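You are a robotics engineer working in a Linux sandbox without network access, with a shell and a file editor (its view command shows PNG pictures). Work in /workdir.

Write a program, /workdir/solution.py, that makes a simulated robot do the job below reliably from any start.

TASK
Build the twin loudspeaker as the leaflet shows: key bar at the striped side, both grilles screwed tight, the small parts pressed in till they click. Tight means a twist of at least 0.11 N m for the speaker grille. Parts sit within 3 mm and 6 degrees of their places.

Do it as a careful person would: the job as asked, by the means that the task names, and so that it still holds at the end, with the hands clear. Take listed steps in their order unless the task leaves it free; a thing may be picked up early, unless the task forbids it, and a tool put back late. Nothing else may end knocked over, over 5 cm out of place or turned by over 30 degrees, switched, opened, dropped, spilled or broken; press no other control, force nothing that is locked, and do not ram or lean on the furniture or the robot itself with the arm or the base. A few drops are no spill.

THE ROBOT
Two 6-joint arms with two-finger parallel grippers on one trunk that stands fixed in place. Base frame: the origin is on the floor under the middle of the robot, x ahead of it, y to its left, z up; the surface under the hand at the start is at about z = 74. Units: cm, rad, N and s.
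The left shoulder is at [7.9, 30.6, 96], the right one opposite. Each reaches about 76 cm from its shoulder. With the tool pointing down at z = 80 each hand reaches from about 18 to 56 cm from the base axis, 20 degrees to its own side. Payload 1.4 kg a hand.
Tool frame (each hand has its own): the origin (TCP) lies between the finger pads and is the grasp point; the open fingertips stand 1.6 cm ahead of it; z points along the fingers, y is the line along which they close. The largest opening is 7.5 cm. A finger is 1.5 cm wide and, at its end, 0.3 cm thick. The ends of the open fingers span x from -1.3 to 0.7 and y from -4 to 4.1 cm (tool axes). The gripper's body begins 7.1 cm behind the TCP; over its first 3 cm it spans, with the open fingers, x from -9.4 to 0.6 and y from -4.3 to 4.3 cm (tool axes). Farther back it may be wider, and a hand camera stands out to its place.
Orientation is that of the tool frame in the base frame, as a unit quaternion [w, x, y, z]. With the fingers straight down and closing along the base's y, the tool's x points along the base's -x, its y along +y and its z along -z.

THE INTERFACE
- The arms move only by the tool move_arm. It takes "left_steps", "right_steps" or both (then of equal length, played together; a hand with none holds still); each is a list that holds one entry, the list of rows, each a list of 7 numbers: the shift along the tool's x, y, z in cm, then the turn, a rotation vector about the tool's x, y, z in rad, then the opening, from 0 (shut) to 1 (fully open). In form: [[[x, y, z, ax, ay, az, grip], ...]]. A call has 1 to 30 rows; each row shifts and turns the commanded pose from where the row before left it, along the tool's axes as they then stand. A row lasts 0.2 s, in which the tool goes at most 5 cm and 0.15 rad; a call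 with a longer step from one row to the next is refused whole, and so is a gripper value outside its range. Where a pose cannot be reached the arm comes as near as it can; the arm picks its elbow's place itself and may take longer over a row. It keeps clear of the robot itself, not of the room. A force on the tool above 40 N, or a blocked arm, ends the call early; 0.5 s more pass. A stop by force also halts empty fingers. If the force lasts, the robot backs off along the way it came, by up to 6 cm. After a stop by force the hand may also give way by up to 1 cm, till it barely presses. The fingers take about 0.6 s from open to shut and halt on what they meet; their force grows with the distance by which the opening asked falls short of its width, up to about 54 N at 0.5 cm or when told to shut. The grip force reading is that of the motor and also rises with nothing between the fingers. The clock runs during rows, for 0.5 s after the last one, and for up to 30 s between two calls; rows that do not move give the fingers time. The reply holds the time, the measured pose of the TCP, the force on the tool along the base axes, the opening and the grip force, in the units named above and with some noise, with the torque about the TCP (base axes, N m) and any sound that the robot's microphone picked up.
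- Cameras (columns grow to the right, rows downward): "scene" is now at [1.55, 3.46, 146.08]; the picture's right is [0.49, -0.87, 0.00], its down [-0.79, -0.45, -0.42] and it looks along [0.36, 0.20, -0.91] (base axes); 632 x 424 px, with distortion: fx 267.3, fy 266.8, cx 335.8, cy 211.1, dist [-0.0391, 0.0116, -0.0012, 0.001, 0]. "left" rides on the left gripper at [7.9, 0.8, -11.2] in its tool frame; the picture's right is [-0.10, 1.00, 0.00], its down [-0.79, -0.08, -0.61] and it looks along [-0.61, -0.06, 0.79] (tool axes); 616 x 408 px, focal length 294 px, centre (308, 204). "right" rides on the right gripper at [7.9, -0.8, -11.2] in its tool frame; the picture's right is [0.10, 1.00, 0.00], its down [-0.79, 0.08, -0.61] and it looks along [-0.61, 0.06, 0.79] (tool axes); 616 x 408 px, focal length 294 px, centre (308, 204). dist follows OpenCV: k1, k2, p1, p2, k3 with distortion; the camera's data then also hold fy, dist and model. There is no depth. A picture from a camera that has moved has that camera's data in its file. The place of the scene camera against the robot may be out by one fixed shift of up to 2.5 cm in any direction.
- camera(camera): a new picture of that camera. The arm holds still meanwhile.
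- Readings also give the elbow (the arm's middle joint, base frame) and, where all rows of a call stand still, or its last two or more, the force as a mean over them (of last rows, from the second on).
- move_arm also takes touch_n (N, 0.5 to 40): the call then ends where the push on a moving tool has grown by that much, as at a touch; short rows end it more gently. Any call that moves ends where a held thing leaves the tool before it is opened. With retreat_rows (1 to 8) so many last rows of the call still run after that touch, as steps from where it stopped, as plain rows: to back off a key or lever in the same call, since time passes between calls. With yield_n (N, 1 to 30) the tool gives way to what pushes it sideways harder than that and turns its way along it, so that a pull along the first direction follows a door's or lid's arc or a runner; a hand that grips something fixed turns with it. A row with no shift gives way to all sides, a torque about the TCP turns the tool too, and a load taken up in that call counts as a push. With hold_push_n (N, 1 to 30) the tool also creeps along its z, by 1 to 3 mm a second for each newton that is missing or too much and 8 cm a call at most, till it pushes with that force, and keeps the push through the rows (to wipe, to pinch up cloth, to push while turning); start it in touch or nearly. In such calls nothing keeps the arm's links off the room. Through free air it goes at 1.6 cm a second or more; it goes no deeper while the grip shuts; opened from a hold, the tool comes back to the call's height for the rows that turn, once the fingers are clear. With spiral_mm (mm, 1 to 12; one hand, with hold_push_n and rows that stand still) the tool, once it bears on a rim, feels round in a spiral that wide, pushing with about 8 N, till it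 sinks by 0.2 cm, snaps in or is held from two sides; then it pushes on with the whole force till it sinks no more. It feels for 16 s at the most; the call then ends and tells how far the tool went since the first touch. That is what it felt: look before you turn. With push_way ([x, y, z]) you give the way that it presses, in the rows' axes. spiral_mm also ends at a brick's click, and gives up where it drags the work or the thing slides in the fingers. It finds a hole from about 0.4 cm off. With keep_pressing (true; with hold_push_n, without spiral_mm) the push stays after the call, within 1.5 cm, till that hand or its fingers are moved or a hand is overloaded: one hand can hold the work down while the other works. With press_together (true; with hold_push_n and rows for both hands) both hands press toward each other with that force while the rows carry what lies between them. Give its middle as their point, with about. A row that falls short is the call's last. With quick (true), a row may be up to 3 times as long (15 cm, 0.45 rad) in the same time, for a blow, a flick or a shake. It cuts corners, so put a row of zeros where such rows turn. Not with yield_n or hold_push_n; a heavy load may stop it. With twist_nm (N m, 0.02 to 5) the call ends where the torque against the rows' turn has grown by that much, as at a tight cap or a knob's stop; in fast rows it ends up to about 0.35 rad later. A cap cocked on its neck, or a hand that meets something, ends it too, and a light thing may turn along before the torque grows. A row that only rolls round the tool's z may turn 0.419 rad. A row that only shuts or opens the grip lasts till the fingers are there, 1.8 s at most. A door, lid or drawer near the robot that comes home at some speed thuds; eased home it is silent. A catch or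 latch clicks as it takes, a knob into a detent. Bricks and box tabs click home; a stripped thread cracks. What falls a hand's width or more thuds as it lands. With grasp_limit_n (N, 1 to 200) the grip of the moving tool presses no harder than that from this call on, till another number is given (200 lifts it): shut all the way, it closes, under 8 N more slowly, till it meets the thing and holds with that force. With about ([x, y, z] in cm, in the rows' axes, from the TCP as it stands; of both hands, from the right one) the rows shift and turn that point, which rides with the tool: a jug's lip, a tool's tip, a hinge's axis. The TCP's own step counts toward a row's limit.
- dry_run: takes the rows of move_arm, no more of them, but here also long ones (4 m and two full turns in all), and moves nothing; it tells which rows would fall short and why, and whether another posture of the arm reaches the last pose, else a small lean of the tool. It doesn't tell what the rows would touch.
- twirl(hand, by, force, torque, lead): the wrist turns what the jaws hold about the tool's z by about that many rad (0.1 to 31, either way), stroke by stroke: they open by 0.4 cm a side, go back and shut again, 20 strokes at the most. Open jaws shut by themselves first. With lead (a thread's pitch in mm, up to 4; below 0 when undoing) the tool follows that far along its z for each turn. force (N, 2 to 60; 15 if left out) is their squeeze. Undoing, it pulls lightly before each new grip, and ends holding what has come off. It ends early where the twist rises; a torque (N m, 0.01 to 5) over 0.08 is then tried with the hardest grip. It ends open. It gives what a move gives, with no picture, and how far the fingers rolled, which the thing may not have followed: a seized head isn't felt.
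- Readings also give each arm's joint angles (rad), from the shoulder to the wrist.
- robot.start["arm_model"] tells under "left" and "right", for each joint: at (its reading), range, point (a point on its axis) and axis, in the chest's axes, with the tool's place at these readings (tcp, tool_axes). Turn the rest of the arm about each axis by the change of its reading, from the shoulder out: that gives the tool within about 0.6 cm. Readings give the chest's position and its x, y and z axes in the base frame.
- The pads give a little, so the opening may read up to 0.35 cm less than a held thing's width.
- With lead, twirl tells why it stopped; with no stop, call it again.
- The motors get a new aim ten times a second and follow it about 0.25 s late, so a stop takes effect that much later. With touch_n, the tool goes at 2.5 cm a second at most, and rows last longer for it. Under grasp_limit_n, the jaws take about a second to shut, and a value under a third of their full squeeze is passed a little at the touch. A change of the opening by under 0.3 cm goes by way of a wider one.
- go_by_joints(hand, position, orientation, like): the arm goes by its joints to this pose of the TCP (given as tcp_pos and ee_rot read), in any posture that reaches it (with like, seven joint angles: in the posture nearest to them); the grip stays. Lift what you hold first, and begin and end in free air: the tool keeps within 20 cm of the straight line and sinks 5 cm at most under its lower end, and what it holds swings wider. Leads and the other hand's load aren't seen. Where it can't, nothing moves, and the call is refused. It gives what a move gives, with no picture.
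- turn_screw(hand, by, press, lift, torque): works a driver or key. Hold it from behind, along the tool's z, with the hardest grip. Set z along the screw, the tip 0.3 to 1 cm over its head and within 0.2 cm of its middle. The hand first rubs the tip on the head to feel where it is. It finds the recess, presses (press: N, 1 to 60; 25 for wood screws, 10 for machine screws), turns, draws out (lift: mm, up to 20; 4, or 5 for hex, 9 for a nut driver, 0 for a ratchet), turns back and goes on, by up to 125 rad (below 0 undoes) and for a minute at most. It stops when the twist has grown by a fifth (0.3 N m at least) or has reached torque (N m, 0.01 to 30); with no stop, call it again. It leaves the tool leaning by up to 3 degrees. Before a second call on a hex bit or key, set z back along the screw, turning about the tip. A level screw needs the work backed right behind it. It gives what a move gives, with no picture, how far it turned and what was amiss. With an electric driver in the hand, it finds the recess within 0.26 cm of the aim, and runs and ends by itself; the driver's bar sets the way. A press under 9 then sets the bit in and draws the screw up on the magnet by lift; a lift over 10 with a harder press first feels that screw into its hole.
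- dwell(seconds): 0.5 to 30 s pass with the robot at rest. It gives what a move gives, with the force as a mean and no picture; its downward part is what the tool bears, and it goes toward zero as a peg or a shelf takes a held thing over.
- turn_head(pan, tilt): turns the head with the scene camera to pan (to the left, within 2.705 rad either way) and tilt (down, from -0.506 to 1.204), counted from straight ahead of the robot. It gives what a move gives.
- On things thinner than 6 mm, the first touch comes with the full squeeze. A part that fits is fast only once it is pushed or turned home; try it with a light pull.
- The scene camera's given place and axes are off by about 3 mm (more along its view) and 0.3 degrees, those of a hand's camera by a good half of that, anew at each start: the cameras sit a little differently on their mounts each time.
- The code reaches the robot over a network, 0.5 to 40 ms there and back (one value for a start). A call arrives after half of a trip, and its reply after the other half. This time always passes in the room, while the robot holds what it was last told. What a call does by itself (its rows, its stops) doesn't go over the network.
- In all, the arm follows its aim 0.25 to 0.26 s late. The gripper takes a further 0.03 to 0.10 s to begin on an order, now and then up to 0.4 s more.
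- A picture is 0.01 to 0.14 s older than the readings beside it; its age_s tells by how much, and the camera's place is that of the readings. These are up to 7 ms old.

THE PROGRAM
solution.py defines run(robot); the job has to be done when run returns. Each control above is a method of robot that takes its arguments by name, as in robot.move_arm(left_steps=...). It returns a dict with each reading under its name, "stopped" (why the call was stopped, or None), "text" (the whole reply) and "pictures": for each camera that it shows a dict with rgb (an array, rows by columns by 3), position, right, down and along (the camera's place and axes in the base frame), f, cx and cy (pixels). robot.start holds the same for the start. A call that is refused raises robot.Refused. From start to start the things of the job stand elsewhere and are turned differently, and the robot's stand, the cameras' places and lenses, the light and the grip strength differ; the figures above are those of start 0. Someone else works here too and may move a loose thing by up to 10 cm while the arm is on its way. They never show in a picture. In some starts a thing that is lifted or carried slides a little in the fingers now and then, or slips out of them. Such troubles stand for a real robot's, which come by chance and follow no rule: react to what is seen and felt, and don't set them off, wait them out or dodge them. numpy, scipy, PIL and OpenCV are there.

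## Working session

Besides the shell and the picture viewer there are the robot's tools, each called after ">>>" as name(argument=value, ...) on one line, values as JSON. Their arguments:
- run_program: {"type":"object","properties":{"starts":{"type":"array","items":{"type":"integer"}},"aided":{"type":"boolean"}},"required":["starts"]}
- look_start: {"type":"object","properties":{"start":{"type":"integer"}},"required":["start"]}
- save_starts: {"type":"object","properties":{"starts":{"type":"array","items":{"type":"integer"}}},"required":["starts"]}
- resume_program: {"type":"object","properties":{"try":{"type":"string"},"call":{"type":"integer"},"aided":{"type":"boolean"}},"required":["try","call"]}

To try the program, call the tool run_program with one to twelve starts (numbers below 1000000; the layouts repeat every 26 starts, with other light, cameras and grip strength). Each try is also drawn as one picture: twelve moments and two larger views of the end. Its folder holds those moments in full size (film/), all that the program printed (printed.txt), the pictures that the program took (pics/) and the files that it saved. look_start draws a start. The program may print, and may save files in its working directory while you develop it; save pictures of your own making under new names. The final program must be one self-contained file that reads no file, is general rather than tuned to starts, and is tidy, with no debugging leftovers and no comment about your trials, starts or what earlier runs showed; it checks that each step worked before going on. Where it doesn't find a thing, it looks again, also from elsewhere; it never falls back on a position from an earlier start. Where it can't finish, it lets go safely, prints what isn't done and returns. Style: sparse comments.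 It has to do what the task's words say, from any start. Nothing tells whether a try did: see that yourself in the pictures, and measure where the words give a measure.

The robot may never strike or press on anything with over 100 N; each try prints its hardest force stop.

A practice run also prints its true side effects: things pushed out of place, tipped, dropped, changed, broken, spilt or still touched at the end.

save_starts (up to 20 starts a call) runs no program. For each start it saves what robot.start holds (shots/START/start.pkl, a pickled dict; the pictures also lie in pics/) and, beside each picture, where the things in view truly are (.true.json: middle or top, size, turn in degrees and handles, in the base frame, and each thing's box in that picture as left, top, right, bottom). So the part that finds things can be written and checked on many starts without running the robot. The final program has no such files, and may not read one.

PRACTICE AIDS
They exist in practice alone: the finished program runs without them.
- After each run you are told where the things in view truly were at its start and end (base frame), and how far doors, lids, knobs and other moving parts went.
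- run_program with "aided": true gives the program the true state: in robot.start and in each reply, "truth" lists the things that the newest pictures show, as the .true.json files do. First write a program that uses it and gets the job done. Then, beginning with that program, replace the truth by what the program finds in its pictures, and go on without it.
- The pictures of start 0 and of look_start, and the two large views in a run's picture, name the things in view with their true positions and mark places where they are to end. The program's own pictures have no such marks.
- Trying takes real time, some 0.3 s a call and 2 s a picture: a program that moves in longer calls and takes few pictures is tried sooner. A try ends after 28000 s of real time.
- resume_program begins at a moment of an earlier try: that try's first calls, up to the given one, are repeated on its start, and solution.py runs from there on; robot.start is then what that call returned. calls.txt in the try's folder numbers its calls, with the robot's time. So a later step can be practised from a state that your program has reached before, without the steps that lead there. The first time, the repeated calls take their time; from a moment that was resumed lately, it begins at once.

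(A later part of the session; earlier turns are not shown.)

```bash
cd /workdir && ls && wc -l src/* && cat mk.sh && cat src/a_*.py src/b_*.py
```

```text
__pycache__
a_.py
aims.py
an.sh
cal.py
cal1.py
cal2.py
cal20.pkl
cal25.pkl
cal3.py
cal4.py
col.py
col2.py
crops.py
data.py
depth.py
dev
e1.py
f1.py
f2.py
f3.py
fit_case.py
fit_finger.py
fit_knob.py
fit_parts.py
fit_pins.py
fit_pins2.py
fit_pins3.py
grid.py
idt.py
k1.py
k2.py
k3.py
kc.py
kn.py
lagchk.py
lg.sh
lib.py
lv.py
mk.sh
mont.py
off.py
ov.py
p1.py
p2.py
p3.py
pics
pin.py
q1.py
q10.py
q2.py
q3.py
q4.py
q5.py
q6.py
q7.py
q8.py
q9.py
runs
seen.py
shots
side.py
solution.py
src
start0
sub.py
sv.py
t1.py
truths.py
v
zo.py
zz.py
   151 src/a_geom.py
   339 src/b_track.py
    60 src/c_hand.py
   195 src/d_parts.py
    78 src/e_belief.py
   285 src/f_arm.py
   108 src/g_things.py
   191 src/h_find.py
   163 src/i_sight.py
   305 src/j_motion.py
   280 src/k_plan.py
   460 src/l_handle.py
   284 src/m_job.py
  2899 total
#!/bin/bash
# concatenate src (+ an optional dev file that overrides run) into solution.py
cat src/*.py "$@" > solution.py; python -m py_compile solution.py
import numpy as np
import cv2
from scipy import ndimage
from scipy.optimize import least_squares, linear_sum_assignment
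from scipy.spatial.transform import Rotation

PI = np.pi
SIDES = {"left": -1, "right": 1}
DOWN = np.diag([-1.0, 1.0, -1.0])
UP = np.array([0.0, 0.0, 1.0])
TABLE = 74.0


# ---------------------------------------------------------------- geometry

def rx(a):
    c, s = np.cos(a), np.sin(a)
    return np.array([[1, 0, 0], [0, c, -s], [0, s, c]])


def ry(a):
    c, s = np.cos(a), np.sin(a)
    return np.array([[c, 0, s], [0, 1, 0], [-s, 0, c]])


def rz(a):
    c, s = np.cos(a), np.sin(a)
    return np.array([[c, -s, 0], [s, c, 0], [0, 0, 1]])


def rotm(v):
    return cv2.Rodrigues(np.asarray(v, float))[0]


def rotv(R):
    return Rotation.from_matrix(R).as_rotvec()


def wrap(a, period=2 * PI):
    return (a + period / 2) % period - period / 2


def norm(v, axis=-1):
    return np.linalg.norm(v, axis=axis)


def unit(v):
    v = np.asarray(v, float)
    return v / np.maximum(norm(v), 1e-9)[..., None]


def skew(v):
    return np.array([[0, -v[2], v[1]], [v[2], 0, -v[0]], [-v[1], v[0], 0]])


class Pose:
    def __init__(self, p=(0, 0, 0), R=None):
        self.p = np.array(p, float)
        self.R = np.eye(3) if R is None else np.array(R, float)

    def __matmul__(self, o):
        return Pose(self.p + self.R @ o.p, self.R @ o.R)

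    def __call__(self, pts):
        return np.asarray(pts, float) @ self.R.T + self.p

    @property
    def inv(self):
        return Pose(-self.R.T @ self.p, self.R.T)

    @property
    def yaw(self):
        return np.arctan2(self.R[1, 0] - self.R[0, 1], self.R[0, 0] + self.R[1, 1])

    @property
    def tilt(self):
        return np.arccos(np.clip(self.R[2, 2], -1, 1))

    def shifted(self, d):
        return Pose(self.p + d, self.R)

    def nudged(self, x):
        """Shift by x[:3] and turn by x[3:] about its own origin, both in the parent's axes."""
        return Pose(self.p + x[:3], rotm(x[3:]) @ self.R)

    def minus(self, o):
        return np.r_[self.p - o.p, rotv(self.R @ o.R.T)]


def flat(x, y, yaw=0.0, z=TABLE):
    return Pose([x, y, z], rz(yaw))


# ---------------------------------------------------------------- kinematics

Q_LO = np.array([-2.583, -1.536, 0.035, -1.536, 0.035, -2.059])
Q_HI = np.array([3.019, 2.059, 3.054, 1.536, 3.107, 2.059])
WRIST_TCP = np.array([4.4, 0.0, 16.63])
UPPER, FORE, BEND = 26.4, np.hypot(6, 24.5), np.arctan2(6, 24.5)


def shoulder(side):
    return np.array([6.0, -30.0 * SIDES[side], 96.0])


def chain(side, q):
    """Joint points, joint axes and the tool's pose."""
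    s = SIDES[side]
    A = rz(s * q[0])
    p1 = shoulder(side)
    p2 = p1 + 2 * A[:, 0]
    p3 = p2 + UPPER * (A @ ry(q[1]))[:, 2]
    p4 = p3 + A @ ry(q[1] + q[2]) @ [-6, 0, 24.5]
    B = A @ ry(q[1] + q[2] + q[3])
    w = p4 + 7.4 * B[:, 2]
    R = B @ rx(s * (q[4] - PI / 2)) @ rz(s * q[5])
    axes = [s * UP, A[:, 1], A[:, 1], A[:, 1], s * B[:, 0], s * R[:, 2]]
    return np.array([p1, p2, p3, p4, w, w]), np.array(axes), Pose(w + R @ WRIST_TCP, R)


def fk(side, q):
    return chain(side, q)[2]


def jacobian(side, q):
    pts, axes, tool = chain(side, q)
    return np.vstack([np.cross(axes, tool.p - pts).T, axes.T])


def ik(side, pose):
    s = SIDES[side]
    w = pose.p - pose.R @ WRIST_TCP - shoulder(side)
    a = np.arctan2(w[1], w[0])
    M = rz(-a) @ pose.R
    pitch = np.arctan2(M[0, 2], M[2, 2]) % (2 * PI)
    r, z = np.hypot(w[0], w[1]) - 2 - 7.4 * np.sin(pitch), w[2] - 7.4 * np.cos(pitch)
    c = (r * r + z * z - UPPER ** 2 - FORE ** 2) / (2 * UPPER * FORE)
    if abs(c) > 1:
        return None
    e = np.arccos(c)
    q2 = np.arctan2(r, z) - np.arctan2(FORE * np.sin(e), UPPER + FORE * c)
    return np.array([s * a, q2, e + BEND, pitch - q2 - e - BEND,
                     PI / 2 + s * np.arcsin(np.clip(-M[1, 2], -1, 1)), s * np.arctan2(M[1, 0], M[1, 1])])


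def cam_mount(side):
    s = SIDES[side]
    along = unit([-0.609, 0.06 * s, 0.791])
    right = np.array([0.0975 * s, 0.995, 0.0])
    right = unit(right - along * (along @ right))
    return Pose([7.895, -0.778 * s, -11.23], np.c_[right, np.cross(along, right), along])


# ---------------------------------------------------------------- shapes and edge tracking

ANY, LIGHT, DARK, TEAL, RED, BLUE, GREEN, YELLOW, GREY, ORANGE = range(10)
CUES = unit([(0, 0, 0), (1, 1, 1), (-1, -1, -1), (-1, 0.35, 0.65), (1, -0.6, -0.4), (-0.7, -0.3, 1),
             (-0.8, 1, -0.2), (0.6, 0.4, -1), (1, -0.5, -0.5), (0.7, -0.1, -0.7)])


def circle(x, y, r, z, n=16):
    a = np.arange(n) * 2 * PI / n
    return np.c_[x + r * np.cos(a), y + r * np.sin(a), np.full(n, z)]


class Shape:
    """Solids that hide things and sampled edges, in a part's own frame.

    Seen from above, an edge has the part's material on its left. Its cues tell how that side differs
    from the other: one for when both faces at the edge show, one for when it is an outline."""

    def __init__(self, gap=0.25):
        self.gap = gap
        self.boxes, self.drums, self.cones, self.lumps = [], [], [], []
        self.E = np.zeros((0, 11))
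        self.pen(1).paint(None)

    def paint(self, colour):
        self.colour = colour
        return self

    def lump(self, P):
        if self.colour:
            self.lumps.append((np.array(P, float), self.colour))
        return self

    def pen(self, weight, crease=ANY, outline=None, under=False, rounded=0.0):
        self.ink = [weight, crease, crease if outline is None else outline, -1 if under else 1, rounded]
        return self

    def add(self, P, T):
        self.E = np.r_[self.E, np.c_[P, T, np.tile(self.ink, (len(P), 1))]]
        return self

    def line(self, a, b, trim=0.06):
        a, b = np.array(a, float), np.array(b, float)
        d, t = norm(b - a) - 2 * trim, unit(b - a)
        n = max(1, int(round(d / self.gap)))
        return self.add(a + t * (trim + (np.arange(n)[:, None] + 0.5) * d / n), np.tile(t, (n, 1)))

    def rect(self, x, y, hx, hy, z, trim=0.06, hole=False):
        xy = [(x - hx, y - hy), (x + hx, y - hy), (x + hx, y + hy), (x - hx, y + hy)][::-1 if hole else 1]
        for a, b in zip(xy, xy[1:] + xy[:1]):
            self.line([*a, z], [*b, z], trim)
        return self

    def uprights(self, x, y, hx, hy, z0, z1):
        for a, b in ((1, 1), (1, -1), (-1, 1), (-1, -1)):
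            self.line([x + a * hx, y + b * hy, z0], [x + a * hx, y + b * hy, z1])
        return self

    def ring(self, x, y, r, z, hole=False):
        n = max(12, int(round(2 * PI * r / self.gap)))
        a = (np.arange(n) + 0.5) * 2 * PI / n
        return self.add(np.c_[x + r * np.cos(a), y + r * np.sin(a), np.full(n, z)],
                        np.c_[-np.sin(a), np.cos(a), np.zeros(n)] * (-1 if hole else 1))

    def flank(self, x, y, r0, z0, r1, z1):
        self.cones.append((x, y, r0, z0, r1, z1, self.ink))
        return self

    def box(self, x, y, hx, hy, z0, z1, holes=()):
        self.boxes.append((np.array([x - hx, y - hy, z0]), np.array([x + hx, y + hy, z1]), holes))
        return self.lump([(x + a, y + b, z) for a in (-hx, hx) for b in (-hy, hy) for z in (z0, z1)])

    def drum(self, x, y, r, z0, z1, bore=0.0):
        self.drums.append((x, y, r, z0, z1, bore))
        return self.lump(np.r_[circle(x, y, r, z0), circle(x, y, r, z1)])

    def turned(self, r, z0, z1, side, top=LIGHT, rounded=0.0):
        """A cylinder about the z axis with its edges."""
        self.drum(0, 0, r - 0.1 * rounded, z0, z1 - 0.3 * rounded)
        self.pen(1, top, top if side == ANY else side, rounded=rounded).ring(0, 0, r, z1)
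        weight = 0.5 if side == ANY else 1
        return self.pen(weight, ANY, side, True).ring(0, 0, r, z0).pen(weight, side).flank(0, 0, r, z0, r, z1 - rounded)

    def block(self, hx, hy, z0, z1, side, rounded=0.0):
        cut, trim = 0.3 * rounded, rounded + 0.06
        self.box(0, 0, hx - cut, hy - cut, z0 + cut, z1 - cut)
        self.pen(1, LIGHT, LIGHT if side == ANY else side, rounded=rounded).rect(0, 0, hx, hy, z1, trim)
        return self.pen(0.5 if side == ANY else 1, ANY, side, True, rounded).rect(0, 0, hx, hy, z0, trim)

    def distance(self, P):
        """How far each point is from the nearest solid; below zero inside it."""
        out = np.full(len(P), np.inf)
        for lo, hi, _ in self.boxes:
            d = np.maximum(lo - P, P - hi)
            out = np.minimum(out, norm(np.maximum(d, 0)) + np.minimum(d.max(1), 0))
        for x, y, r, z0, z1, bore in self.drums:
            s = np.hypot(P[:, 0] - x, P[:, 1] - y)
            a, b = np.maximum(s - r, bore - s if bore else -r), np.maximum(z0 - P[:, 2], P[:, 2] - z1)
            out = np.minimum(out, np.hypot(np.maximum(a, 0), np.maximum(b, 0)) + np.minimum(np.maximum(a, b), 0))
        return out

    def edges(self, eye):
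        """Points, tangents, weights and cues of all samples, with the outlines of round bodies seen from eye."""
        rows = [self.E]
        for x, y, r0, z0, r1, z1, ink in self.cones:
            d = np.hypot(eye[0] - x, eye[1] - y)
            c = (r0 * (z1 - z0) + (r1 - r0) * (eye[2] - z0)) / max(d * (z1 - z0), 1e-6)
            if abs(c) < 0.95:
                n = max(2, int(round(np.hypot(z1 - z0, r1 - r0) / self.gap)))
                u = ((np.arange(n) + 0.5) / n)[:, None]
                for s in (1, -1):
                    a = np.arctan2(eye[1] - y, eye[0] - x) + s * np.arccos(c)
                    lo = np.array([x + r0 * np.cos(a), y + r0 * np.sin(a), z0])
                    hi = np.array([x + r1 * np.cos(a), y + r1 * np.sin(a), z1])
                    rows.append(np.c_[lo + u * (hi - lo), np.tile([*(s * unit(hi - lo)), *ink], (n, 1))])
        E = np.concatenate(rows)
        P, T = E[:, :3], E[:, 3:6]
        above = np.where((eye[2] > P[:, 2]) | (T[:, 2] != 0), 1, -1)
        out = np.cross(T, UP)
        crease = ((out * (eye - P)).sum(1) > 0.3) & (above == E[:, 9])
        corner, graze = out + E[:, 9:10] * UP, unit(np.cross(T, eye - P))
        bulge = np.where(crease[:, None], corner * 0.707, graze * np.sign((graze * corner).sum(1))[:, None])
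        return (P + E[:, 10:] * (bulge - corner), T * above[:, None], E[:, 6] * np.where(crease & (E[:, 10] > 0.06), 0.3, 1),
                np.where(crease, E[:, 7], E[:, 8]).astype(int))

    def hides(self, P, eye, grow=-0.012):
        """Which of the points P lie behind a solid, seen from eye."""
        D = eye - P
        D = np.where(np.abs(D) < 1e-9, 1e-9, D)
        out = np.zeros(len(P), bool)

        def inside(t, x, y, r):
            return np.hypot(P[:, 0] + t * D[:, 0] - x, P[:, 1] + t * D[:, 1] - y) < r

        for lo, hi, holes in self.boxes:
            a, b = (lo - grow - P) / D, (hi + grow - P) / D
            t0, t1 = np.maximum(np.minimum(a, b).max(1), 0), np.minimum(np.maximum(a, b).min(1), 1)
            hit = t0 < t1
            for x, y, r in holes:
                hit &= ~(inside(t0, x, y, r - grow) & inside(t1, x, y, r - grow))
            out |= hit
        dd = D[:, 0] ** 2 + D[:, 1] ** 2
        for x, y, r, z0, z1, bore in self.drums:
            ox, oy = P[:, 0] - x, P[:, 1] - y
            mid = -(ox * D[:, 0] + oy * D[:, 1]) / dd
            half = np.sqrt(np.maximum(mid ** 2 - (ox ** 2 + oy ** 2 - (r + grow) ** 2) / dd, 0))
            a, b = (z0 - grow - P[:, 2]) / D[:, 2], (z1 + grow - P[:, 2]) / D[:, 2]
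            t0 = np.maximum(np.maximum(mid - half, np.minimum(a, b)), 0)
            t1 = np.minimum(np.minimum(mid + half, np.maximum(a, b)), 1)
            hit = t0 < t1
            if bore:
                hit &= ~(inside(t0, x, y, bore - grow) & inside(t1, x, y, bore - grow))
            out |= hit
        return out


class View:
    """A picture, its lens, and the camera's pose as far as it is known."""

    def __init__(self, pic):
        self.rgb = np.ascontiguousarray(pic["rgb"])
        self.h, self.w = self.rgb.shape[:2]
        self.f = np.array([pic["f"], pic.get("fy", pic["f"])], float)
        self.c = np.array([pic["cx"], pic["cy"]], float) - 0.5
        self.dist = np.array(pic["dist"], float) if "dist" in pic else None
        U, _, V = np.linalg.svd(np.c_[pic["right"], pic["down"], pic["along"]])
        self.told = Pose(pic["position"], U @ V)
        self.cam = self.told
        self.blind = np.zeros((self.h, self.w), bool)
        self.soft = cv2.GaussianBlur(self.rgb.astype(np.float32), (0, 0), 0.6)
        self.tone = 110 * np.log(1 + self.soft / 40)
        self.slope = self.owner = self.errors = self.colours = None

    def lens(self, Q):
        x = Q[..., :2] / np.maximum(Q[..., 2:], 0.5)
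        if self.dist is not None:
            k1, k2, p1, p2, k3 = self.dist
            r = np.minimum((x ** 2).sum(-1), 3.0)
            a, b = x[..., 0], x[..., 1]
            g = 1 + r * (k1 + r * (k2 + r * k3))
            x = np.stack([a * g + 2 * p1 * a * b + p2 * (r + 2 * a * a),
                          b * g + p1 * (r + 2 * b * b) + 2 * p2 * a * b], -1)
        return x * self.f + self.c

    def project(self, P):
        return self.lens(self.cam.inv(P))

    def ray(self, uv):
        x = (np.asarray(uv, float) - self.c) / self.f
        one = np.ones(x.shape[:-1] + (1,))
        y = x
        for _ in range(0 if self.dist is None else 6):
            y = y + x - (self.lens(np.concatenate([y, one], -1)) - self.c) / self.f
        return np.concatenate([y, one], -1) @ self.cam.R.T

    def at_height(self, uv, z):
        d = self.ray(uv)
        return self.cam.p + d * ((z - self.cam.p[2]) / np.minimum(d[..., 2:], -1e-3))

    def clear(self, uv, border=3):
        u, v = uv[..., 0], uv[..., 1]
        ok = (u > border) & (u < self.w - 1 - border) & (v > border) & (v < self.h - 1 - border)
        return ok & ~self.blind[np.clip(np.rint(v), 0, self.h - 1).astype(int),
                                np.clip(np.rint(u), 0, self.w - 1).astype(int)]

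    def sample(self, uv, img=None):
        uv = np.asarray(uv, np.float32)
        flat_uv = uv.reshape(-1, 2)
        pad = np.zeros((-len(flat_uv) % 512, 2), np.float32)
        grid = np.r_[flat_uv, pad].reshape(-1, 512, 2)
        img = self.tone if img is None else img
        out = cv2.remap(img, grid, None, cv2.INTER_LINEAR, borderMode=cv2.BORDER_REPLICATE)
        return out.reshape(-1, *img.shape[2:])[:len(flat_uv)].reshape(*uv.shape[:-1], *img.shape[2:])

    def outline(self, shape, pose, others=()):
        """The visible edge samples of a shape: points, pixels, inward pixel normals, weights and cues."""
        eye = pose.inv(self.cam.p)
        P, T, W, C = shape.edges(eye)
        Q = self.cam.inv(pose(P))
        uv = self.lens(Q)
        k = np.flatnonzero(self.clear(uv) & (Q[:, 2] > 3))
        k = k[~shape.hides(P[k], eye)]
        for other, at, grow in others:
            k = k[~other.hides(at.inv(pose(P[k])), at.inv(self.cam.p), grow)]
        t = (self.project(pose(P[k] + 0.01 * T[k])) - uv[k]) * 100 * shape.gap
        return P[k], uv[k], unit(t)[:, ::-1] * [1, -1], W[k] * np.minimum(norm(t) / 3, 1), C[k]

    def snap(self, uv, n, cue, reach):
        """Offset to the likeliest edge near each sample, and its strength."""
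        s = np.arange(-reach - 1, reach + 1.25, 0.5)
        t = n[:, ::-1] * [1, -1]
        pts = uv[:, None, None] + s[None, :, None, None] * n[:, None, None] \
            + np.array([-1.0, 0, 1.0])[None, None, :, None] * t[:, None, None]
        prof = self.sample(pts, self.soft).mean(2)
        step = (prof[:, 2:] - prof[:, :-2]) / np.sqrt(3)
        gain = 110 / (40 + prof[:, 1:-1])

        def strength(step):
            return np.where(cue[:, None] == ANY, norm(step), (step * CUES[cue][:, None]).sum(2))

        g = strength(step * gain)
        ok = self.clear(pts[:, 1:-1, 1], 1)
        mid = g[:, 1:-1]
        peak = (mid >= g[:, :-2]) & (mid > g[:, 2:]) & (mid > 0) & ok[:, :-2] & ok[:, 2:]
        score = peak * mid / (np.abs(mid) + 8) * np.exp(-0.7 * (s[2:-2] / reach) ** 2)
        i, j = np.arange(len(uv)), score.argmax(1) + 1
        found, g = score.max(1) > 0, strength(step * gain[i, j][:, None])
        j = np.clip(j - 1 + np.argmax([g[i, j - 1], g[i, j], g[i, j + 1]], 0), 1, g.shape[1] - 2)
        a, b, c = g[i, j - 1], g[i, j], g[i, j + 1]
        return found * (s[j + 1] + np.clip(0.25 * (a - c) / np.minimum(a - 2 * b + c, -1e-6), -0.5, 0.5)), b * found

    def shift_scores(self, uv, n, w, cue, reach):
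        """How well the samples lie on edges, for every picture shift up to reach."""
        r = int(min(reach, 79))
        if self.slope is None:
            self.slope = [np.pad(cv2.Sobel(self.tone, cv2.CV_32F, i, 1 - i, scale=0.125 / 3 ** 0.5)
                                 * ~self.blind[..., None], ((80, 80), (80, 80), (0, 0))) for i in (1, 0)]
        px = np.rint(uv).astype(int) + 80
        lo, hi = px.min(0) - r, px.max(0) + r + 1
        gx, gy = (g[lo[1]:hi[1], lo[0]:hi[0]] for g in self.slope)
        way = np.rint(np.arctan2(n[:, 1], n[:, 0]) / (PI / 8)).astype(int) % np.where(cue == ANY, 8, 16)
        total = np.zeros((2 * r + 1, 2 * r + 1), np.float32)
        for c in set(cue):
            ax, ay = (gx, gy) if c == ANY else (g @ CUES[c].astype(np.float32) for g in (gx, gy))
            for k in set(way[cue == c]):
                co, si = float(np.cos(k * PI / 8)), float(np.sin(k * PI / 8))
                across, along = ax * co + ay * si, ay * co - ax * si
                g = (across ** 2 - along ** 2).sum(2) if c == ANY else across * np.abs(across) - along ** 2
                g = np.maximum(g, 0)
                g = cv2.GaussianBlur(g / (g + 6), (0, 0), 0.8)
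                pick = (cue == c) & (way == k)
                for (u, v), wk in zip(px[pick] - lo, w[pick]):
                    total += wk * g[v - r:v + r + 1, u - r:u + r + 1]
        return total / max(w.sum(), 1e-6)


class Fit:
    def __init__(self, pose, info, match, count):
        self.pose, self.info, self.match, self.count = pose, info, match, count

    def __repr__(self):
        return "match %.2f of %d" % (self.match, self.count)


def prior_info(sigma):
    return np.diag(1 / np.asarray(sigma, float) ** 2)


def track(view, shape, start, info, others=(), reaches=(5, 3, 2, 1.5, 1.5), mean=None):
    """Refine a shape's pose in a view; info is the prior's information about mean."""
    pose, mean = start, mean or start
    H, match, total = np.zeros((6, 6)), 0.0, 0.0
    for reach in reaches:
        P, uv, n, w, cue = view.outline(shape, pose, others)
        if len(P) < 6:
            return Fit(pose, np.zeros((6, 6)), 0.0, 0)
        d, g = view.snap(uv, n, cue, reach)
        goal = ((uv + d[:, None] * n) * n).sum(1)
        sure = g * g / (g * g + 25)
        X = pose(P)
        dn = np.stack([((view.project(X + e * 0.01) - uv) * n).sum(1) * 100 for e in np.eye(3)], 1)
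        J = np.c_[dn, np.cross(X - pose.p, dn)]
        scale = min(1.0, 60 / w.sum()) / 0.5 ** 2
        for width in (reach, 0.7 * reach, 0.5 * reach):
            r = goal - (view.project(pose(P)) * n).sum(1)
            k = scale * w * sure / (1 + (r / max(width, 0.6)) ** 2) ** 2
            H = J.T @ (J * k[:, None])
            pose = pose.nudged(np.linalg.solve(H + info, J.T @ (k * r) + info @ mean.minus(pose)))
        r = goal - (view.project(pose(P)) * n).sum(1)
        total = w.sum()
        match = (w * g * g / (g * g + 4) * np.exp(-(r / 0.9) ** 2)).sum() / total
    return Fit(pose, H, match, total)


def seek(view, shape, start, info, reach, others=(), nudges=np.zeros((1, 6)), reaches=(5, 4, 3, 2, 1.5, 1.5), tries=3):
    """Like track, after a coarse search over picture shifts for each of the nudged poses."""
    found = []
    for nudge in nudges:
        pose = start.nudged(nudge)
        P, uv, n, w, cue = view.outline(shape, pose, others)
        if len(P) < 6:
            continue
        k = slice(None, None, max(1, len(P) // 300))
        score = view.shift_scores(uv[k], n[k], w[k], cue[k], reach)
        peaks = np.argwhere(score == ndimage.maximum_filter(score, 5))
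        for v, u in peaks[np.argsort(-score[tuple(peaks.T)])[:tries]]:
            found.append((score[v, u], pose, pose(P).mean(0), np.array([u, v]) - len(score) // 2))
    best = Fit(start, np.zeros((6, 6)), 0.0, 0)
    for _, pose, mid, shift in sorted(found, key=lambda f: -f[0])[:tries]:
        at = view.project(mid)
        G = np.stack([(view.project(mid + e * 0.01) - at) * 100 for e in np.eye(3)], 1)
        J = np.c_[G, -G @ skew(mid - pose.p)]
        pose = pose.nudged(np.linalg.solve(J.T @ J + info, J.T @ shift))
        fit = track(view, shape, pose, info, others, reaches, start)
        if fit.match > best.match:
            best = fit
    return best
```

```bash
cd /workdir && cat src/c_*.py src/d_*.py src/e_*.py
```

```text
# ---------------------------------------------------------------- the hand

OPEN = 7.5
TIP = 1.58


def finger_shape(width):
    """The outlines of both fingers as their own camera sees them."""
    S = Shape(0.14).pen(1, DARK)
    outer = [(0.593, 0.31, 1.4), (0.593, 0.782, -1.2), (0.593, 2.041, -4.2)]
    inner = [(-4.483, 0.189, -3), (-2.554, 0.088, -0.6), (-1.704, 0.046, 0.4), (-0.777, 0.013, 1.2)]
    for s in (1, -1):
        for line in (outer, inner, [(0.593, 0.24, 1.503), (0.593, 0.02, 1.503)]):
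            P = ((np.array(line) + [0, width / 2, 0]) * [1, s, 1])[::-s]
            for a, b in zip(P, P[1:]):
                S.line(a, b, 0.01)
    return S


def gripper_mask(view, mount, width):
    """The pixels of a hand camera that its own gripper covers."""
    mask = np.zeros((view.h, view.w), np.uint8)
    mask[284:] = 1
    tip = [(0.6, 0, 1.5), (0.6, 0.28, 1.5), (-0.4, 0, 1.55), (-0.4, 0.28, 1.55)]
    mid = [(0.6, 0.1, -1.2), (0.6, 0.78, -1.2), (-1.68, 0.05, 0.4), (-3.05, 0.12, -1.2)]
    root = [(0.6, 2.3, -4.8), (0.6, 2.65, -5.5), (0.6, 2.65, -7), (0.6, 0.3, -5.5), (-6.6, 0.3, -5.5)]
    for s in (1, -1):
        for part in (tip + mid, mid + root):
            pts = (np.array(part) + [0, width / 2, 0]) * [1, s, 1]
            cv2.fillConvexPoly(mask, cv2.convexHull(np.rint(view.lens(mount.inv(pts))).astype(np.int32)), 1)
    return cv2.dilate(mask, np.ones((3, 3), np.uint8)) > 0


def finger_surface():
    pts = []
    for i, z in enumerate(np.r_[np.arange(TIP, -3, -0.22), -3.3, -3.8, -4.3, -4.8, -5.4, -6]):
        back = np.interp(z, [-7, -5.5, 0.4, 1.2, TIP], [-7.2, -6.6, -1.7, -0.8, -0.45])
        thick = np.interp(z, [-5.5, -1.2, TIP], [2.6, 0.78, 0.28])
        xs = np.linspace(back, 0.6, 2 if i % 3 else int(min(2.5 + (0.6 - back) / 0.8, 6)))
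        pts += [(x, thick, z) for x in xs] + [(x, 0, z) for x in (back, 0.6)]
    return np.array(pts)


FINGER = finger_surface()


def finger_points(width):
    one = FINGER + [0, width / 2, 0]
    return np.r_[one, one * [1, -1, 1]]


def body_points(side):
    """Points of the gripper's body, wrist and camera, and how much room each needs around it."""
    body = [(x, y, -7.1) for x in (-9.4, -7, -4.5, -2, 0.7) for y in (-5.5, -3.3, -1.1, 1.1, 3.3, 5.5)]
    body += [(x, y, -10.2) for x in (-9.4, 0.7) for y in (-5.5, 0, 5.5)]
    wrist = [(-4.4, 0, z) for z in (-14, -18, -22, -26)]
    lens = cam_mount(side)([(x, y, z) for x in (-1.2, 1.2) for y in (-1.2, 1.2) for z in (-2.4, 0)])
    return np.r_[body, wrist, lens, [(2, 0, -13), (5, 0, -12.6)]], np.r_[[0.5] * 36, [5] * 4, [0.1] * 8, 1.2, 1.2]


# ---------------------------------------------------------------- the parts
# Each frame has its origin under the part's middle. The case's striped side faces -y.

POSTS = [(a * 9.9, b * 4.4) for a in (-1, 1) for b in (1, -1)]
COLLARS = [(-6.4, 1.2), (6.4, 1.2)]
KEYS = {"red": -5.0, "white": -2.2, "yellow": 0.6, "knob": 4.6}
SOCKET = (-2.2, 0.5)
DECK = 4.4


def case_shape():
    S = Shape().paint("teal").box(0, 0, 11.1, 5.6, 0, 0.4)
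    for s in (1, -1):
        S.box(0, s * 5.69, 11.3, 0.11, 0, 5).box(s * 11.19, 0, 0.11, 5.8, 0, 5)
    S.pen(1, LIGHT, TEAL).rect(0, 0, 11.28, 5.78, 5, 0.4)
    S.pen(0.7, LIGHT).rect(0, 0, 11.055, 5.555, 5, 0.3, hole=True)
    S.paint(None)
    for x, y in POSTS:
        S.box(x, y, 0.795, 0.795, 0.4, 4.41).pen(1, LIGHT).rect(x, y, 0.795, 0.795, 4.41, 0.25)
        S.pen(1.5, LIGHT).rect(x, y, 0.29, 0.29, 4.41, 0.05, hole=True)
    S.pen(0.7, LIGHT)
    for x, y, u, v, half in ((5, 3.8, 2.79, 1.47, 0.45), (-5, 3.8, 2.79, 1.47, 0.45), (-4.8, -1.4, 3.79, 2.13, 0.7)):
        for a in (1, -1):
            for b in (1, -1):
                for bar in ((x + a * u, y + b * (v - half + 0.09), 0.09, half),
                            (x + a * (u - half + 0.09), y + b * v, half, 0.09)):
                    S.box(*bar, 0.4, 1.31).rect(*bar, 1.31, 0.1)
    for a in (1, -1):
        S.ring(4.8 + a * 2.7, -1.4 + a * 1.7, 0.29, 0.85)
    return S


def baffle_shape(loose):
    S = Shape().paint("slate")
    holes = [(*c, 1.955) for c in COLLARS] + [(0, 3.3, 1.03), (0, -0.5, 1.03)] + [(*p, 0.32) for p in POSTS]
    S.box(0, 0, 10.94, 5.44, 0.02, 0.48, holes)
    if loose:
        S.pen(1, LIGHT, DARK).rect(0, 0, 10.94, 5.44, 0.48, 0.2).pen(1, DARK).rect(0, 0, 10.94, 5.44, 0.02, 0.2)
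    for x, y, r in holes:
        S.pen(1 if r > 1 else 2, LIGHT, DARK if loose else ANY).ring(x, y, r, 0.48, hole=True)
        if loose:
            S.pen(1, DARK).ring(x, y, r, 0.02, hole=True)
    S.pen(0.6, LIGHT)
    for x, y in COLLARS:
        S.drum(x, y, 2.495, 0.48, 0.92, 2.31).ring(x, y, 2.495, 0.92).ring(x, y, 2.31, 0.92, hole=True)
    S.box(0, -3.8, 6.6, 1.2, 0.48, 1.4).rect(0, -3.8, 6.6, 1.2, 1.4, 0.3)
    for name, x in KEYS.items():
        S.pen(2, LIGHT).ring(x, -3.8, 0.32, 1.4, hole=True)
        if name != "knob":
            S.pen(1.2, LIGHT).ring(x, -3.8, 0.72, 1.4, hole=True).ring(x, -3.8, 0.91, 1.4)
    return S


def pin_shape(paint, cue, r, z0, z1, bevel):
    """A round head on a stem with a ball end."""
    S = Shape(0.12).paint("dim").lump(np.r_[circle(0, 0, 0.25, 0), circle(0, 0, 0.25, z0)])
    S.paint("mirror" if paint == "silver" else paint).drum(0, 0, r - 0.015, z0, z1 - bevel)
    S.paint(paint).drum(0, 0, r - bevel, z1 - bevel, z1 - 0.5 * bevel)
    S.paint(None).drum(0, 0, 0.22, 0.2, z0).drum(0, 0, 0.14, 0.07, 0.2)
    if bevel > 0.1:
        S.pen(1, ANY, cue, rounded=1.55 * bevel).ring(0, 0, r, z1).pen(0.4).ring(0, 0, r - bevel, z1)
        S.pen(0.5, LIGHT, cue).ring(0, 0, r, z1 - bevel)
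    else:
        S.pen(1.5, ANY if paint == "silver" else LIGHT, cue).ring(0, 0, r - 0.3 * bevel, z1 - 0.3 * bevel)
    weight = 0.5 if paint == "silver" else 1
    S.pen(weight, ANY, cue, True, 0.03).ring(0, 0, r, z0).pen(weight, cue).flank(0, 0, r, z0, r, z1 - 0.13)
    return S.flank(0, 0, 0.25, 0.2, 0.25, z0).pen(2 * weight, ANY, cue, True, 0.24).ring(0, 0, 0.25, 0)


def tube_shape():
    S = Shape(0.16).paint("orange").drum(0, 0, 0.98, 0, 2.8).turned(1.35, 2.8, 3.4, ORANGE, rounded=0.12)
    S.pen(1, ORANGE).flank(0, 0, 0.98, 0.1, 0.98, 2.8).pen(1, ANY, ORANGE, True).ring(0, 0, 0.98, 0)
    return S.pen(1, LIGHT).ring(0, 0, 0.825, 3.4, hole=True)


def tweeter_shape():
    S = Shape(0.16).paint("steel").drum(0, 0, 0.98, 0, 1.11).turned(1.35, 1.11, 1.73, ANY, ANY, 0.13)
    S.pen(0.5).flank(0, 0, 0.98, 0.1, 0.98, 1.11).pen(0.5, under=True).ring(0, 0, 0.98, 0)
    S.paint("black").lump(np.r_[circle(0, 0, 0.78, 1.73), circle(0, 0, 0.45, 2.07), [(0, 0, 2.2)]])
    return S.paint(None).drum(0, 0, 0.6, 1.73, 1.98).pen(1.5, LIGHT).ring(0, 0, 0.79, 1.73, hole=True)


def driver_shape():
    S = Shape(0.22).paint("steel").drum(0, 0, 1.28, 0, 1.02).pen(0.5).flank(0, 0, 1.28, 0, 1.28, 1.02).ring(0, 0, 1.28, 0)
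    S.paint("black").lump(np.r_[circle(0, 0, 1.3, 1.02), circle(0, 0, 2.06, 2.31)]).turned(2.2, 2.31, 3, DARK)
    S.paint(None).drum(0, 0, 1.28, 1.02, 2.31).drum(0, 0, 1.65, 1.7, 2.31)
    return S.flank(0, 0, 1.3, 1.02, 2.06, 2.31).pen(1, ANY, DARK, True).ring(0, 0, 1.28, 1.02)


def seated_driver_shape():
    S = Shape(0.22).drum(0, 0, 1.28, 0, 2.31).drum(0, 0, 2.19, 2.31, 2.98, 1.95)
    return S.pen(1, LIGHT, ANY).ring(0, 0, 2.2, 3).pen(1, LIGHT).ring(0, 0, 1.94, 3, hole=True).pen(0.5).ring(0, 0, 0.69, 2.44)


def grille_shape():
    return Shape().paint("cream").turned(2.95, 0, 1.0, ANY).drum(0, 0, 2.5, 1.0, 1.12)


def pad_shape():
    return Shape(0.2).paint("foam").block(2.5, 1.2, 0.05, 1.95, ANY, 0.05).pen(0.5).uprights(0, 0, 2.5, 1.2, 0.1, 1.9)


def battery_shape():
    S = Shape(0.22).paint("blue").block(3.5, 1.86, 0, 1.8, BLUE, 0.55)
    return S.paint("white").box(0, 0, 0.82, 1.22, 1.7, 1.8).pen(1, BLUE).rect(0, 0, 0.82, 1.22, 1.8, hole=True)


def radio_shape():
    S = Shape(0.12).paint("gold").box(0, 0, 0.15, 0.6, 0, 0.6).pen(0.5, ANY, YELLOW, True).rect(0, 0, 0.15, 0.6, 0.03)
    S.paint("red").box(0, 0, 0.92, 1.3, 0.6, 0.7)
    S.pen(1, ANY, RED, True).rect(0, 0, 0.92, 1.3, 0.62).pen(1, ANY, RED).rect(0, 0, 0.92, 1.3, 0.7)
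    S.box(0, 0, 0.8, 1.12, 0.7, 1.35).pen(1, LIGHT, RED).rect(0, 0, 0.8, 1.12, 1.35)
    return S.paint("steel").box(0, 0, 0.61, 0.82, 1.35, 1.38).pen(1.5, RED).rect(0, 0, 0.61, 0.82, 1.38, hole=True)


def amplifier_shape():
    S = Shape(0.18).paint("green").box(0, 0, 3.3, 2.3, 0, 0.16)
    S.pen(1, LIGHT, GREEN).rect(0, 0, 3.3, 2.3, 0.16, 0.15).pen(1, ANY, GREEN, True).rect(0, 0, 3.3, 2.3, 0, 0.15)
    S.paint("steel").box(0.5, 0, 1.11, 1.11, 0.16, 1.35).pen(0.6, GREY).rect(0.5, 0, 1.11, 1.11, 0.16)
    S.pen(0.6, LIGHT).rect(0.5, 0, 1.11, 1.11, 1.35)
    S.paint("black").box(*SOCKET, 0.44, 0.95, 0.16, 0.83).pen(1, LIGHT, GREY).rect(*SOCKET, 0.44, 0.95, 0.83)
    S.pen(1, DARK).rect(*SOCKET, 0.44, 0.95, 0.16).pen(1, LIGHT).rect(*SOCKET, 0.17, 0.63, 0.83, 0.02, hole=True)
    for s in (1, -1):
        S.pen(1.5, GREEN).ring(s * 2.7, s * 1.7, 0.21, 0.16, hole=True)
    for y in (-0.55, -1.52):
        S.drum(2.65, y, 0.36, 0.16, 1.3).pen(0.4, GREY).ring(2.65, y, 0.36, 1.3).flank(2.65, y, 0.36, 0.16, 0.36, 1.3)
    return S


def rack_shape():
    return Shape(0.3).paint("navy").block(10.05, 4.38, 0, 1.17, BLUE)


def leaflet_shape():
    S = Shape().paint("white").lump([(x, y, z) for y in (-22.2, 22.2) for x, z in ((0, 0), (15, 24.5), (18, 0))]).paint(None)
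    for u in np.arange(12) / 12:
        S.box(9 + 7 * u, 0, 9 - 7 * u, 21.2, 25 * u, 25 * u + 2.1)
    return S


class Kind:
    """period is the turn about z that leaves the part as it was, 0 for a round one.
    A grip is a point between the pads, the way they close (None for any), the width, and how far out on the fingers."""

    def __init__(self, shape, count, period, grips=(), mass=0.01):
        self.shape, self.count, self.period, self.grips, self.mass = shape, count, period, grips, mass
        self.hull = np.concatenate([P for P, _ in shape.lumps])
        self.size = np.ptp(self.hull, axis=0).max()
        bulk = [np.ptp(P, axis=0).prod() for P, _ in shape.lumps]
        self.centre = np.average([P.mean(0) for P, _ in shape.lumps], 0, bulk)
        self.radius = norm(self.hull - self.centre).max()
        self.skin = np.r_[self.hull, shape.E[::4, :3]] if self.size > 4.5 else self.hull
        self.paints = {colour for _, colour in shape.lumps}
        self.rests = [np.eye(3)]
        for turn, span in ((rx, 181), (ry, 181 if period else 0)):
            ways = [turn(a) for a in np.radians(np.arange(-2, span + 4, 2))]
            high = [((self.centre - self.hull) @ R[2]).max() for R in ways]
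            self.rests += [ways[i] for i in range(8, len(ways) - 1) if high[i - 1] > high[i] <= high[i + 1]]

    def resting(self, x, y, R, floor=TABLE):
        """The pose with the centre over x, y and the lowest point on the floor."""
        return Pose(np.r_[[x, y] - (R @ self.centre)[:2], floor - (self.hull @ R[2]).min() * (R[2, 2] < 0.9999)], R)


def kinds():
    def round_kind(shape, count, z, width, out):
        return Kind(shape, count, 0, [((0, 0, z), None, width, out)])

    walls = [((x, s * 5.67, 4.0), PI / 2, 0.25, 0.6) for s in (1, -1) for x in (0, -2, 2, -4, 4, -6, 6)]
    walls += [((s * 11.17, y, 3.7), 0, 0.25, 0.6) for s in (1, -1) for y in (0, -1.5, 1.5)]
    out = {
        "case": Kind(case_shape(), 1, 2 * PI, walls, 0.27),
        "rack": Kind(rack_shape(), 1, PI),
        "leaflet": Kind(leaflet_shape(), 1, 2 * PI),
        "baffle": Kind(baffle_shape(True), 1, 2 * PI, [((x, -3.8, 1.05), PI / 2, 2.4, 1.15) for x in (0, -1.5, 1.5, -3, 3)], 0.12),
        "pad": Kind(pad_shape(), 2, PI, [((0, 0, 1.5), 0, 5.0, 1.0), ((0, 0, 1.3), PI / 2, 2.4, 0.8)]),
        "battery": Kind(battery_shape(), 1, PI, [((0, 0, 1.0), PI / 2, 3.7, 0.9), ((0, 0, 1.0), 0, 7.0, 0.9)], 0.06),
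        "amplifier": Kind(amplifier_shape(), 1, 2 * PI, [((0.5, 0, 0.9), way, 2.2, 1.1) for way in (PI / 2, 0)], 0.02),
        "radio": Kind(radio_shape(), 1, PI, [((0, 0, 1.15), PI / 2, 2.24, 1.33), ((0, 0, 1.15), 0, 1.6, 1.33)]),
        "rivet": round_kind(pin_shape("cream", ANY, 0.695, 1.355, 1.98, 0.14), 4, 1.65, 1.4, 1.2),
        "driver": round_kind(driver_shape(), 2, 2.8, 4.4, 1.33),
        "grille": round_kind(grille_shape(), 2, 0.65, 5.9, 1.2),
        "tube": round_kind(tube_shape(), 1, 3.1, 2.7, 1.2),
        "tweeter": round_kind(tweeter_shape(), 1, 1.42, 2.7, 1.2),
        "knob": round_kind(pin_shape("silver", ANY, 1.06, 0.82, 2.15, 0.07), 1, 1.6, 2.1, 1.05),
    }
    for name, cue in (("yellow", YELLOW), ("white", ANY), ("red", RED)):
        out[name] = round_kind(pin_shape(name, cue, 0.69, 0.82, 1.55, 0.06), 1, 1.22, 1.4, 1.2)
    return out


KINDS = kinds()
SEATED = {"baffle": baffle_shape(False), "driver": seated_driver_shape()}


# ---------------------------------------------------------------- what is believed

class Belief:
    """One Kalman filter over the errors of the arms and cameras and the poses of all things."""

    def __init__(self):
        self.x, self.P, self.things, self.spare = np.zeros(0), np.zeros((0, 0)), [], []

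    def restart(self, x, P):
        self.x, self.P, self.things[:], self.spare = x.copy(), P.copy(), [], []

    def block(self, sigma):
        n, m = len(self.x), len(sigma)
        if not self.spare:
            self.x, self.P = np.pad(self.x, (0, m)), np.pad(self.P, (0, m))
        at = self.spare.pop() if self.spare else slice(n, n + m)
        self.reset(at, sigma)
        return at

    def release(self, at):
        self.spare.append(at)

    def reset(self, at, sigma):
        self.P[at] = self.P[:, at] = 0
        self.loosen(at, sigma)

    def loosen(self, at, sigma):
        self.P[at, at] += np.diag(np.square(sigma))

    def loosen_along(self, at, way):
        way = np.pad(way, (0, 3))
        self.P[at, at] += np.outer(way, way)

    def fade(self, at, keep, sigma):
        self.x[at] *= keep
        self.P[at] *= keep
        self.P[:, at] *= keep
        self.loosen(at, np.asarray(sigma) * np.sqrt(1 - keep ** 2))

    def rows(self, *parts):
        G = np.zeros((len(parts[0][1]), len(self.x)))
        for at, J in parts:
            G[:, at] += J
        return G

    def spread(self, G):
        return G @ self.P @ G.T

    def redefine(self, at, G):
        """From now on the states at stand for G x."""
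        self.P[at] = G @ self.P
        self.P[:, at] = self.P @ G.T

    def know(self, G, change, sigma):
        """G x is found to be off by change, give or take sigma."""
        K = self.P @ G.T @ np.linalg.inv(self.spread(G) + np.diag(np.square(sigma)))
        self.update(K @ change, K @ G @ self.P)

    def learn(self, G, S, change, info):
        """G x had the covariance S, and a measurement with that information has moved it by change."""
        K = self.P @ G.T @ np.linalg.inv(S)
        self.update(K @ change, K @ (S - np.linalg.inv(np.linalg.inv(S) + info)) @ K.T)

    def update(self, step, gain):
        self.x += step
        self.P -= (gain + gain.T) / 2
        for thing in self.things:
            thing.local = thing.local.nudged(self.x[thing.at])
            self.x[thing.at] = 0


def carried(point, to):
    """Maps a small shift and turn about point to the same motion about to."""
    T = np.eye(6)
    T[:3, 3:] = -skew(to - point)
    return T
```

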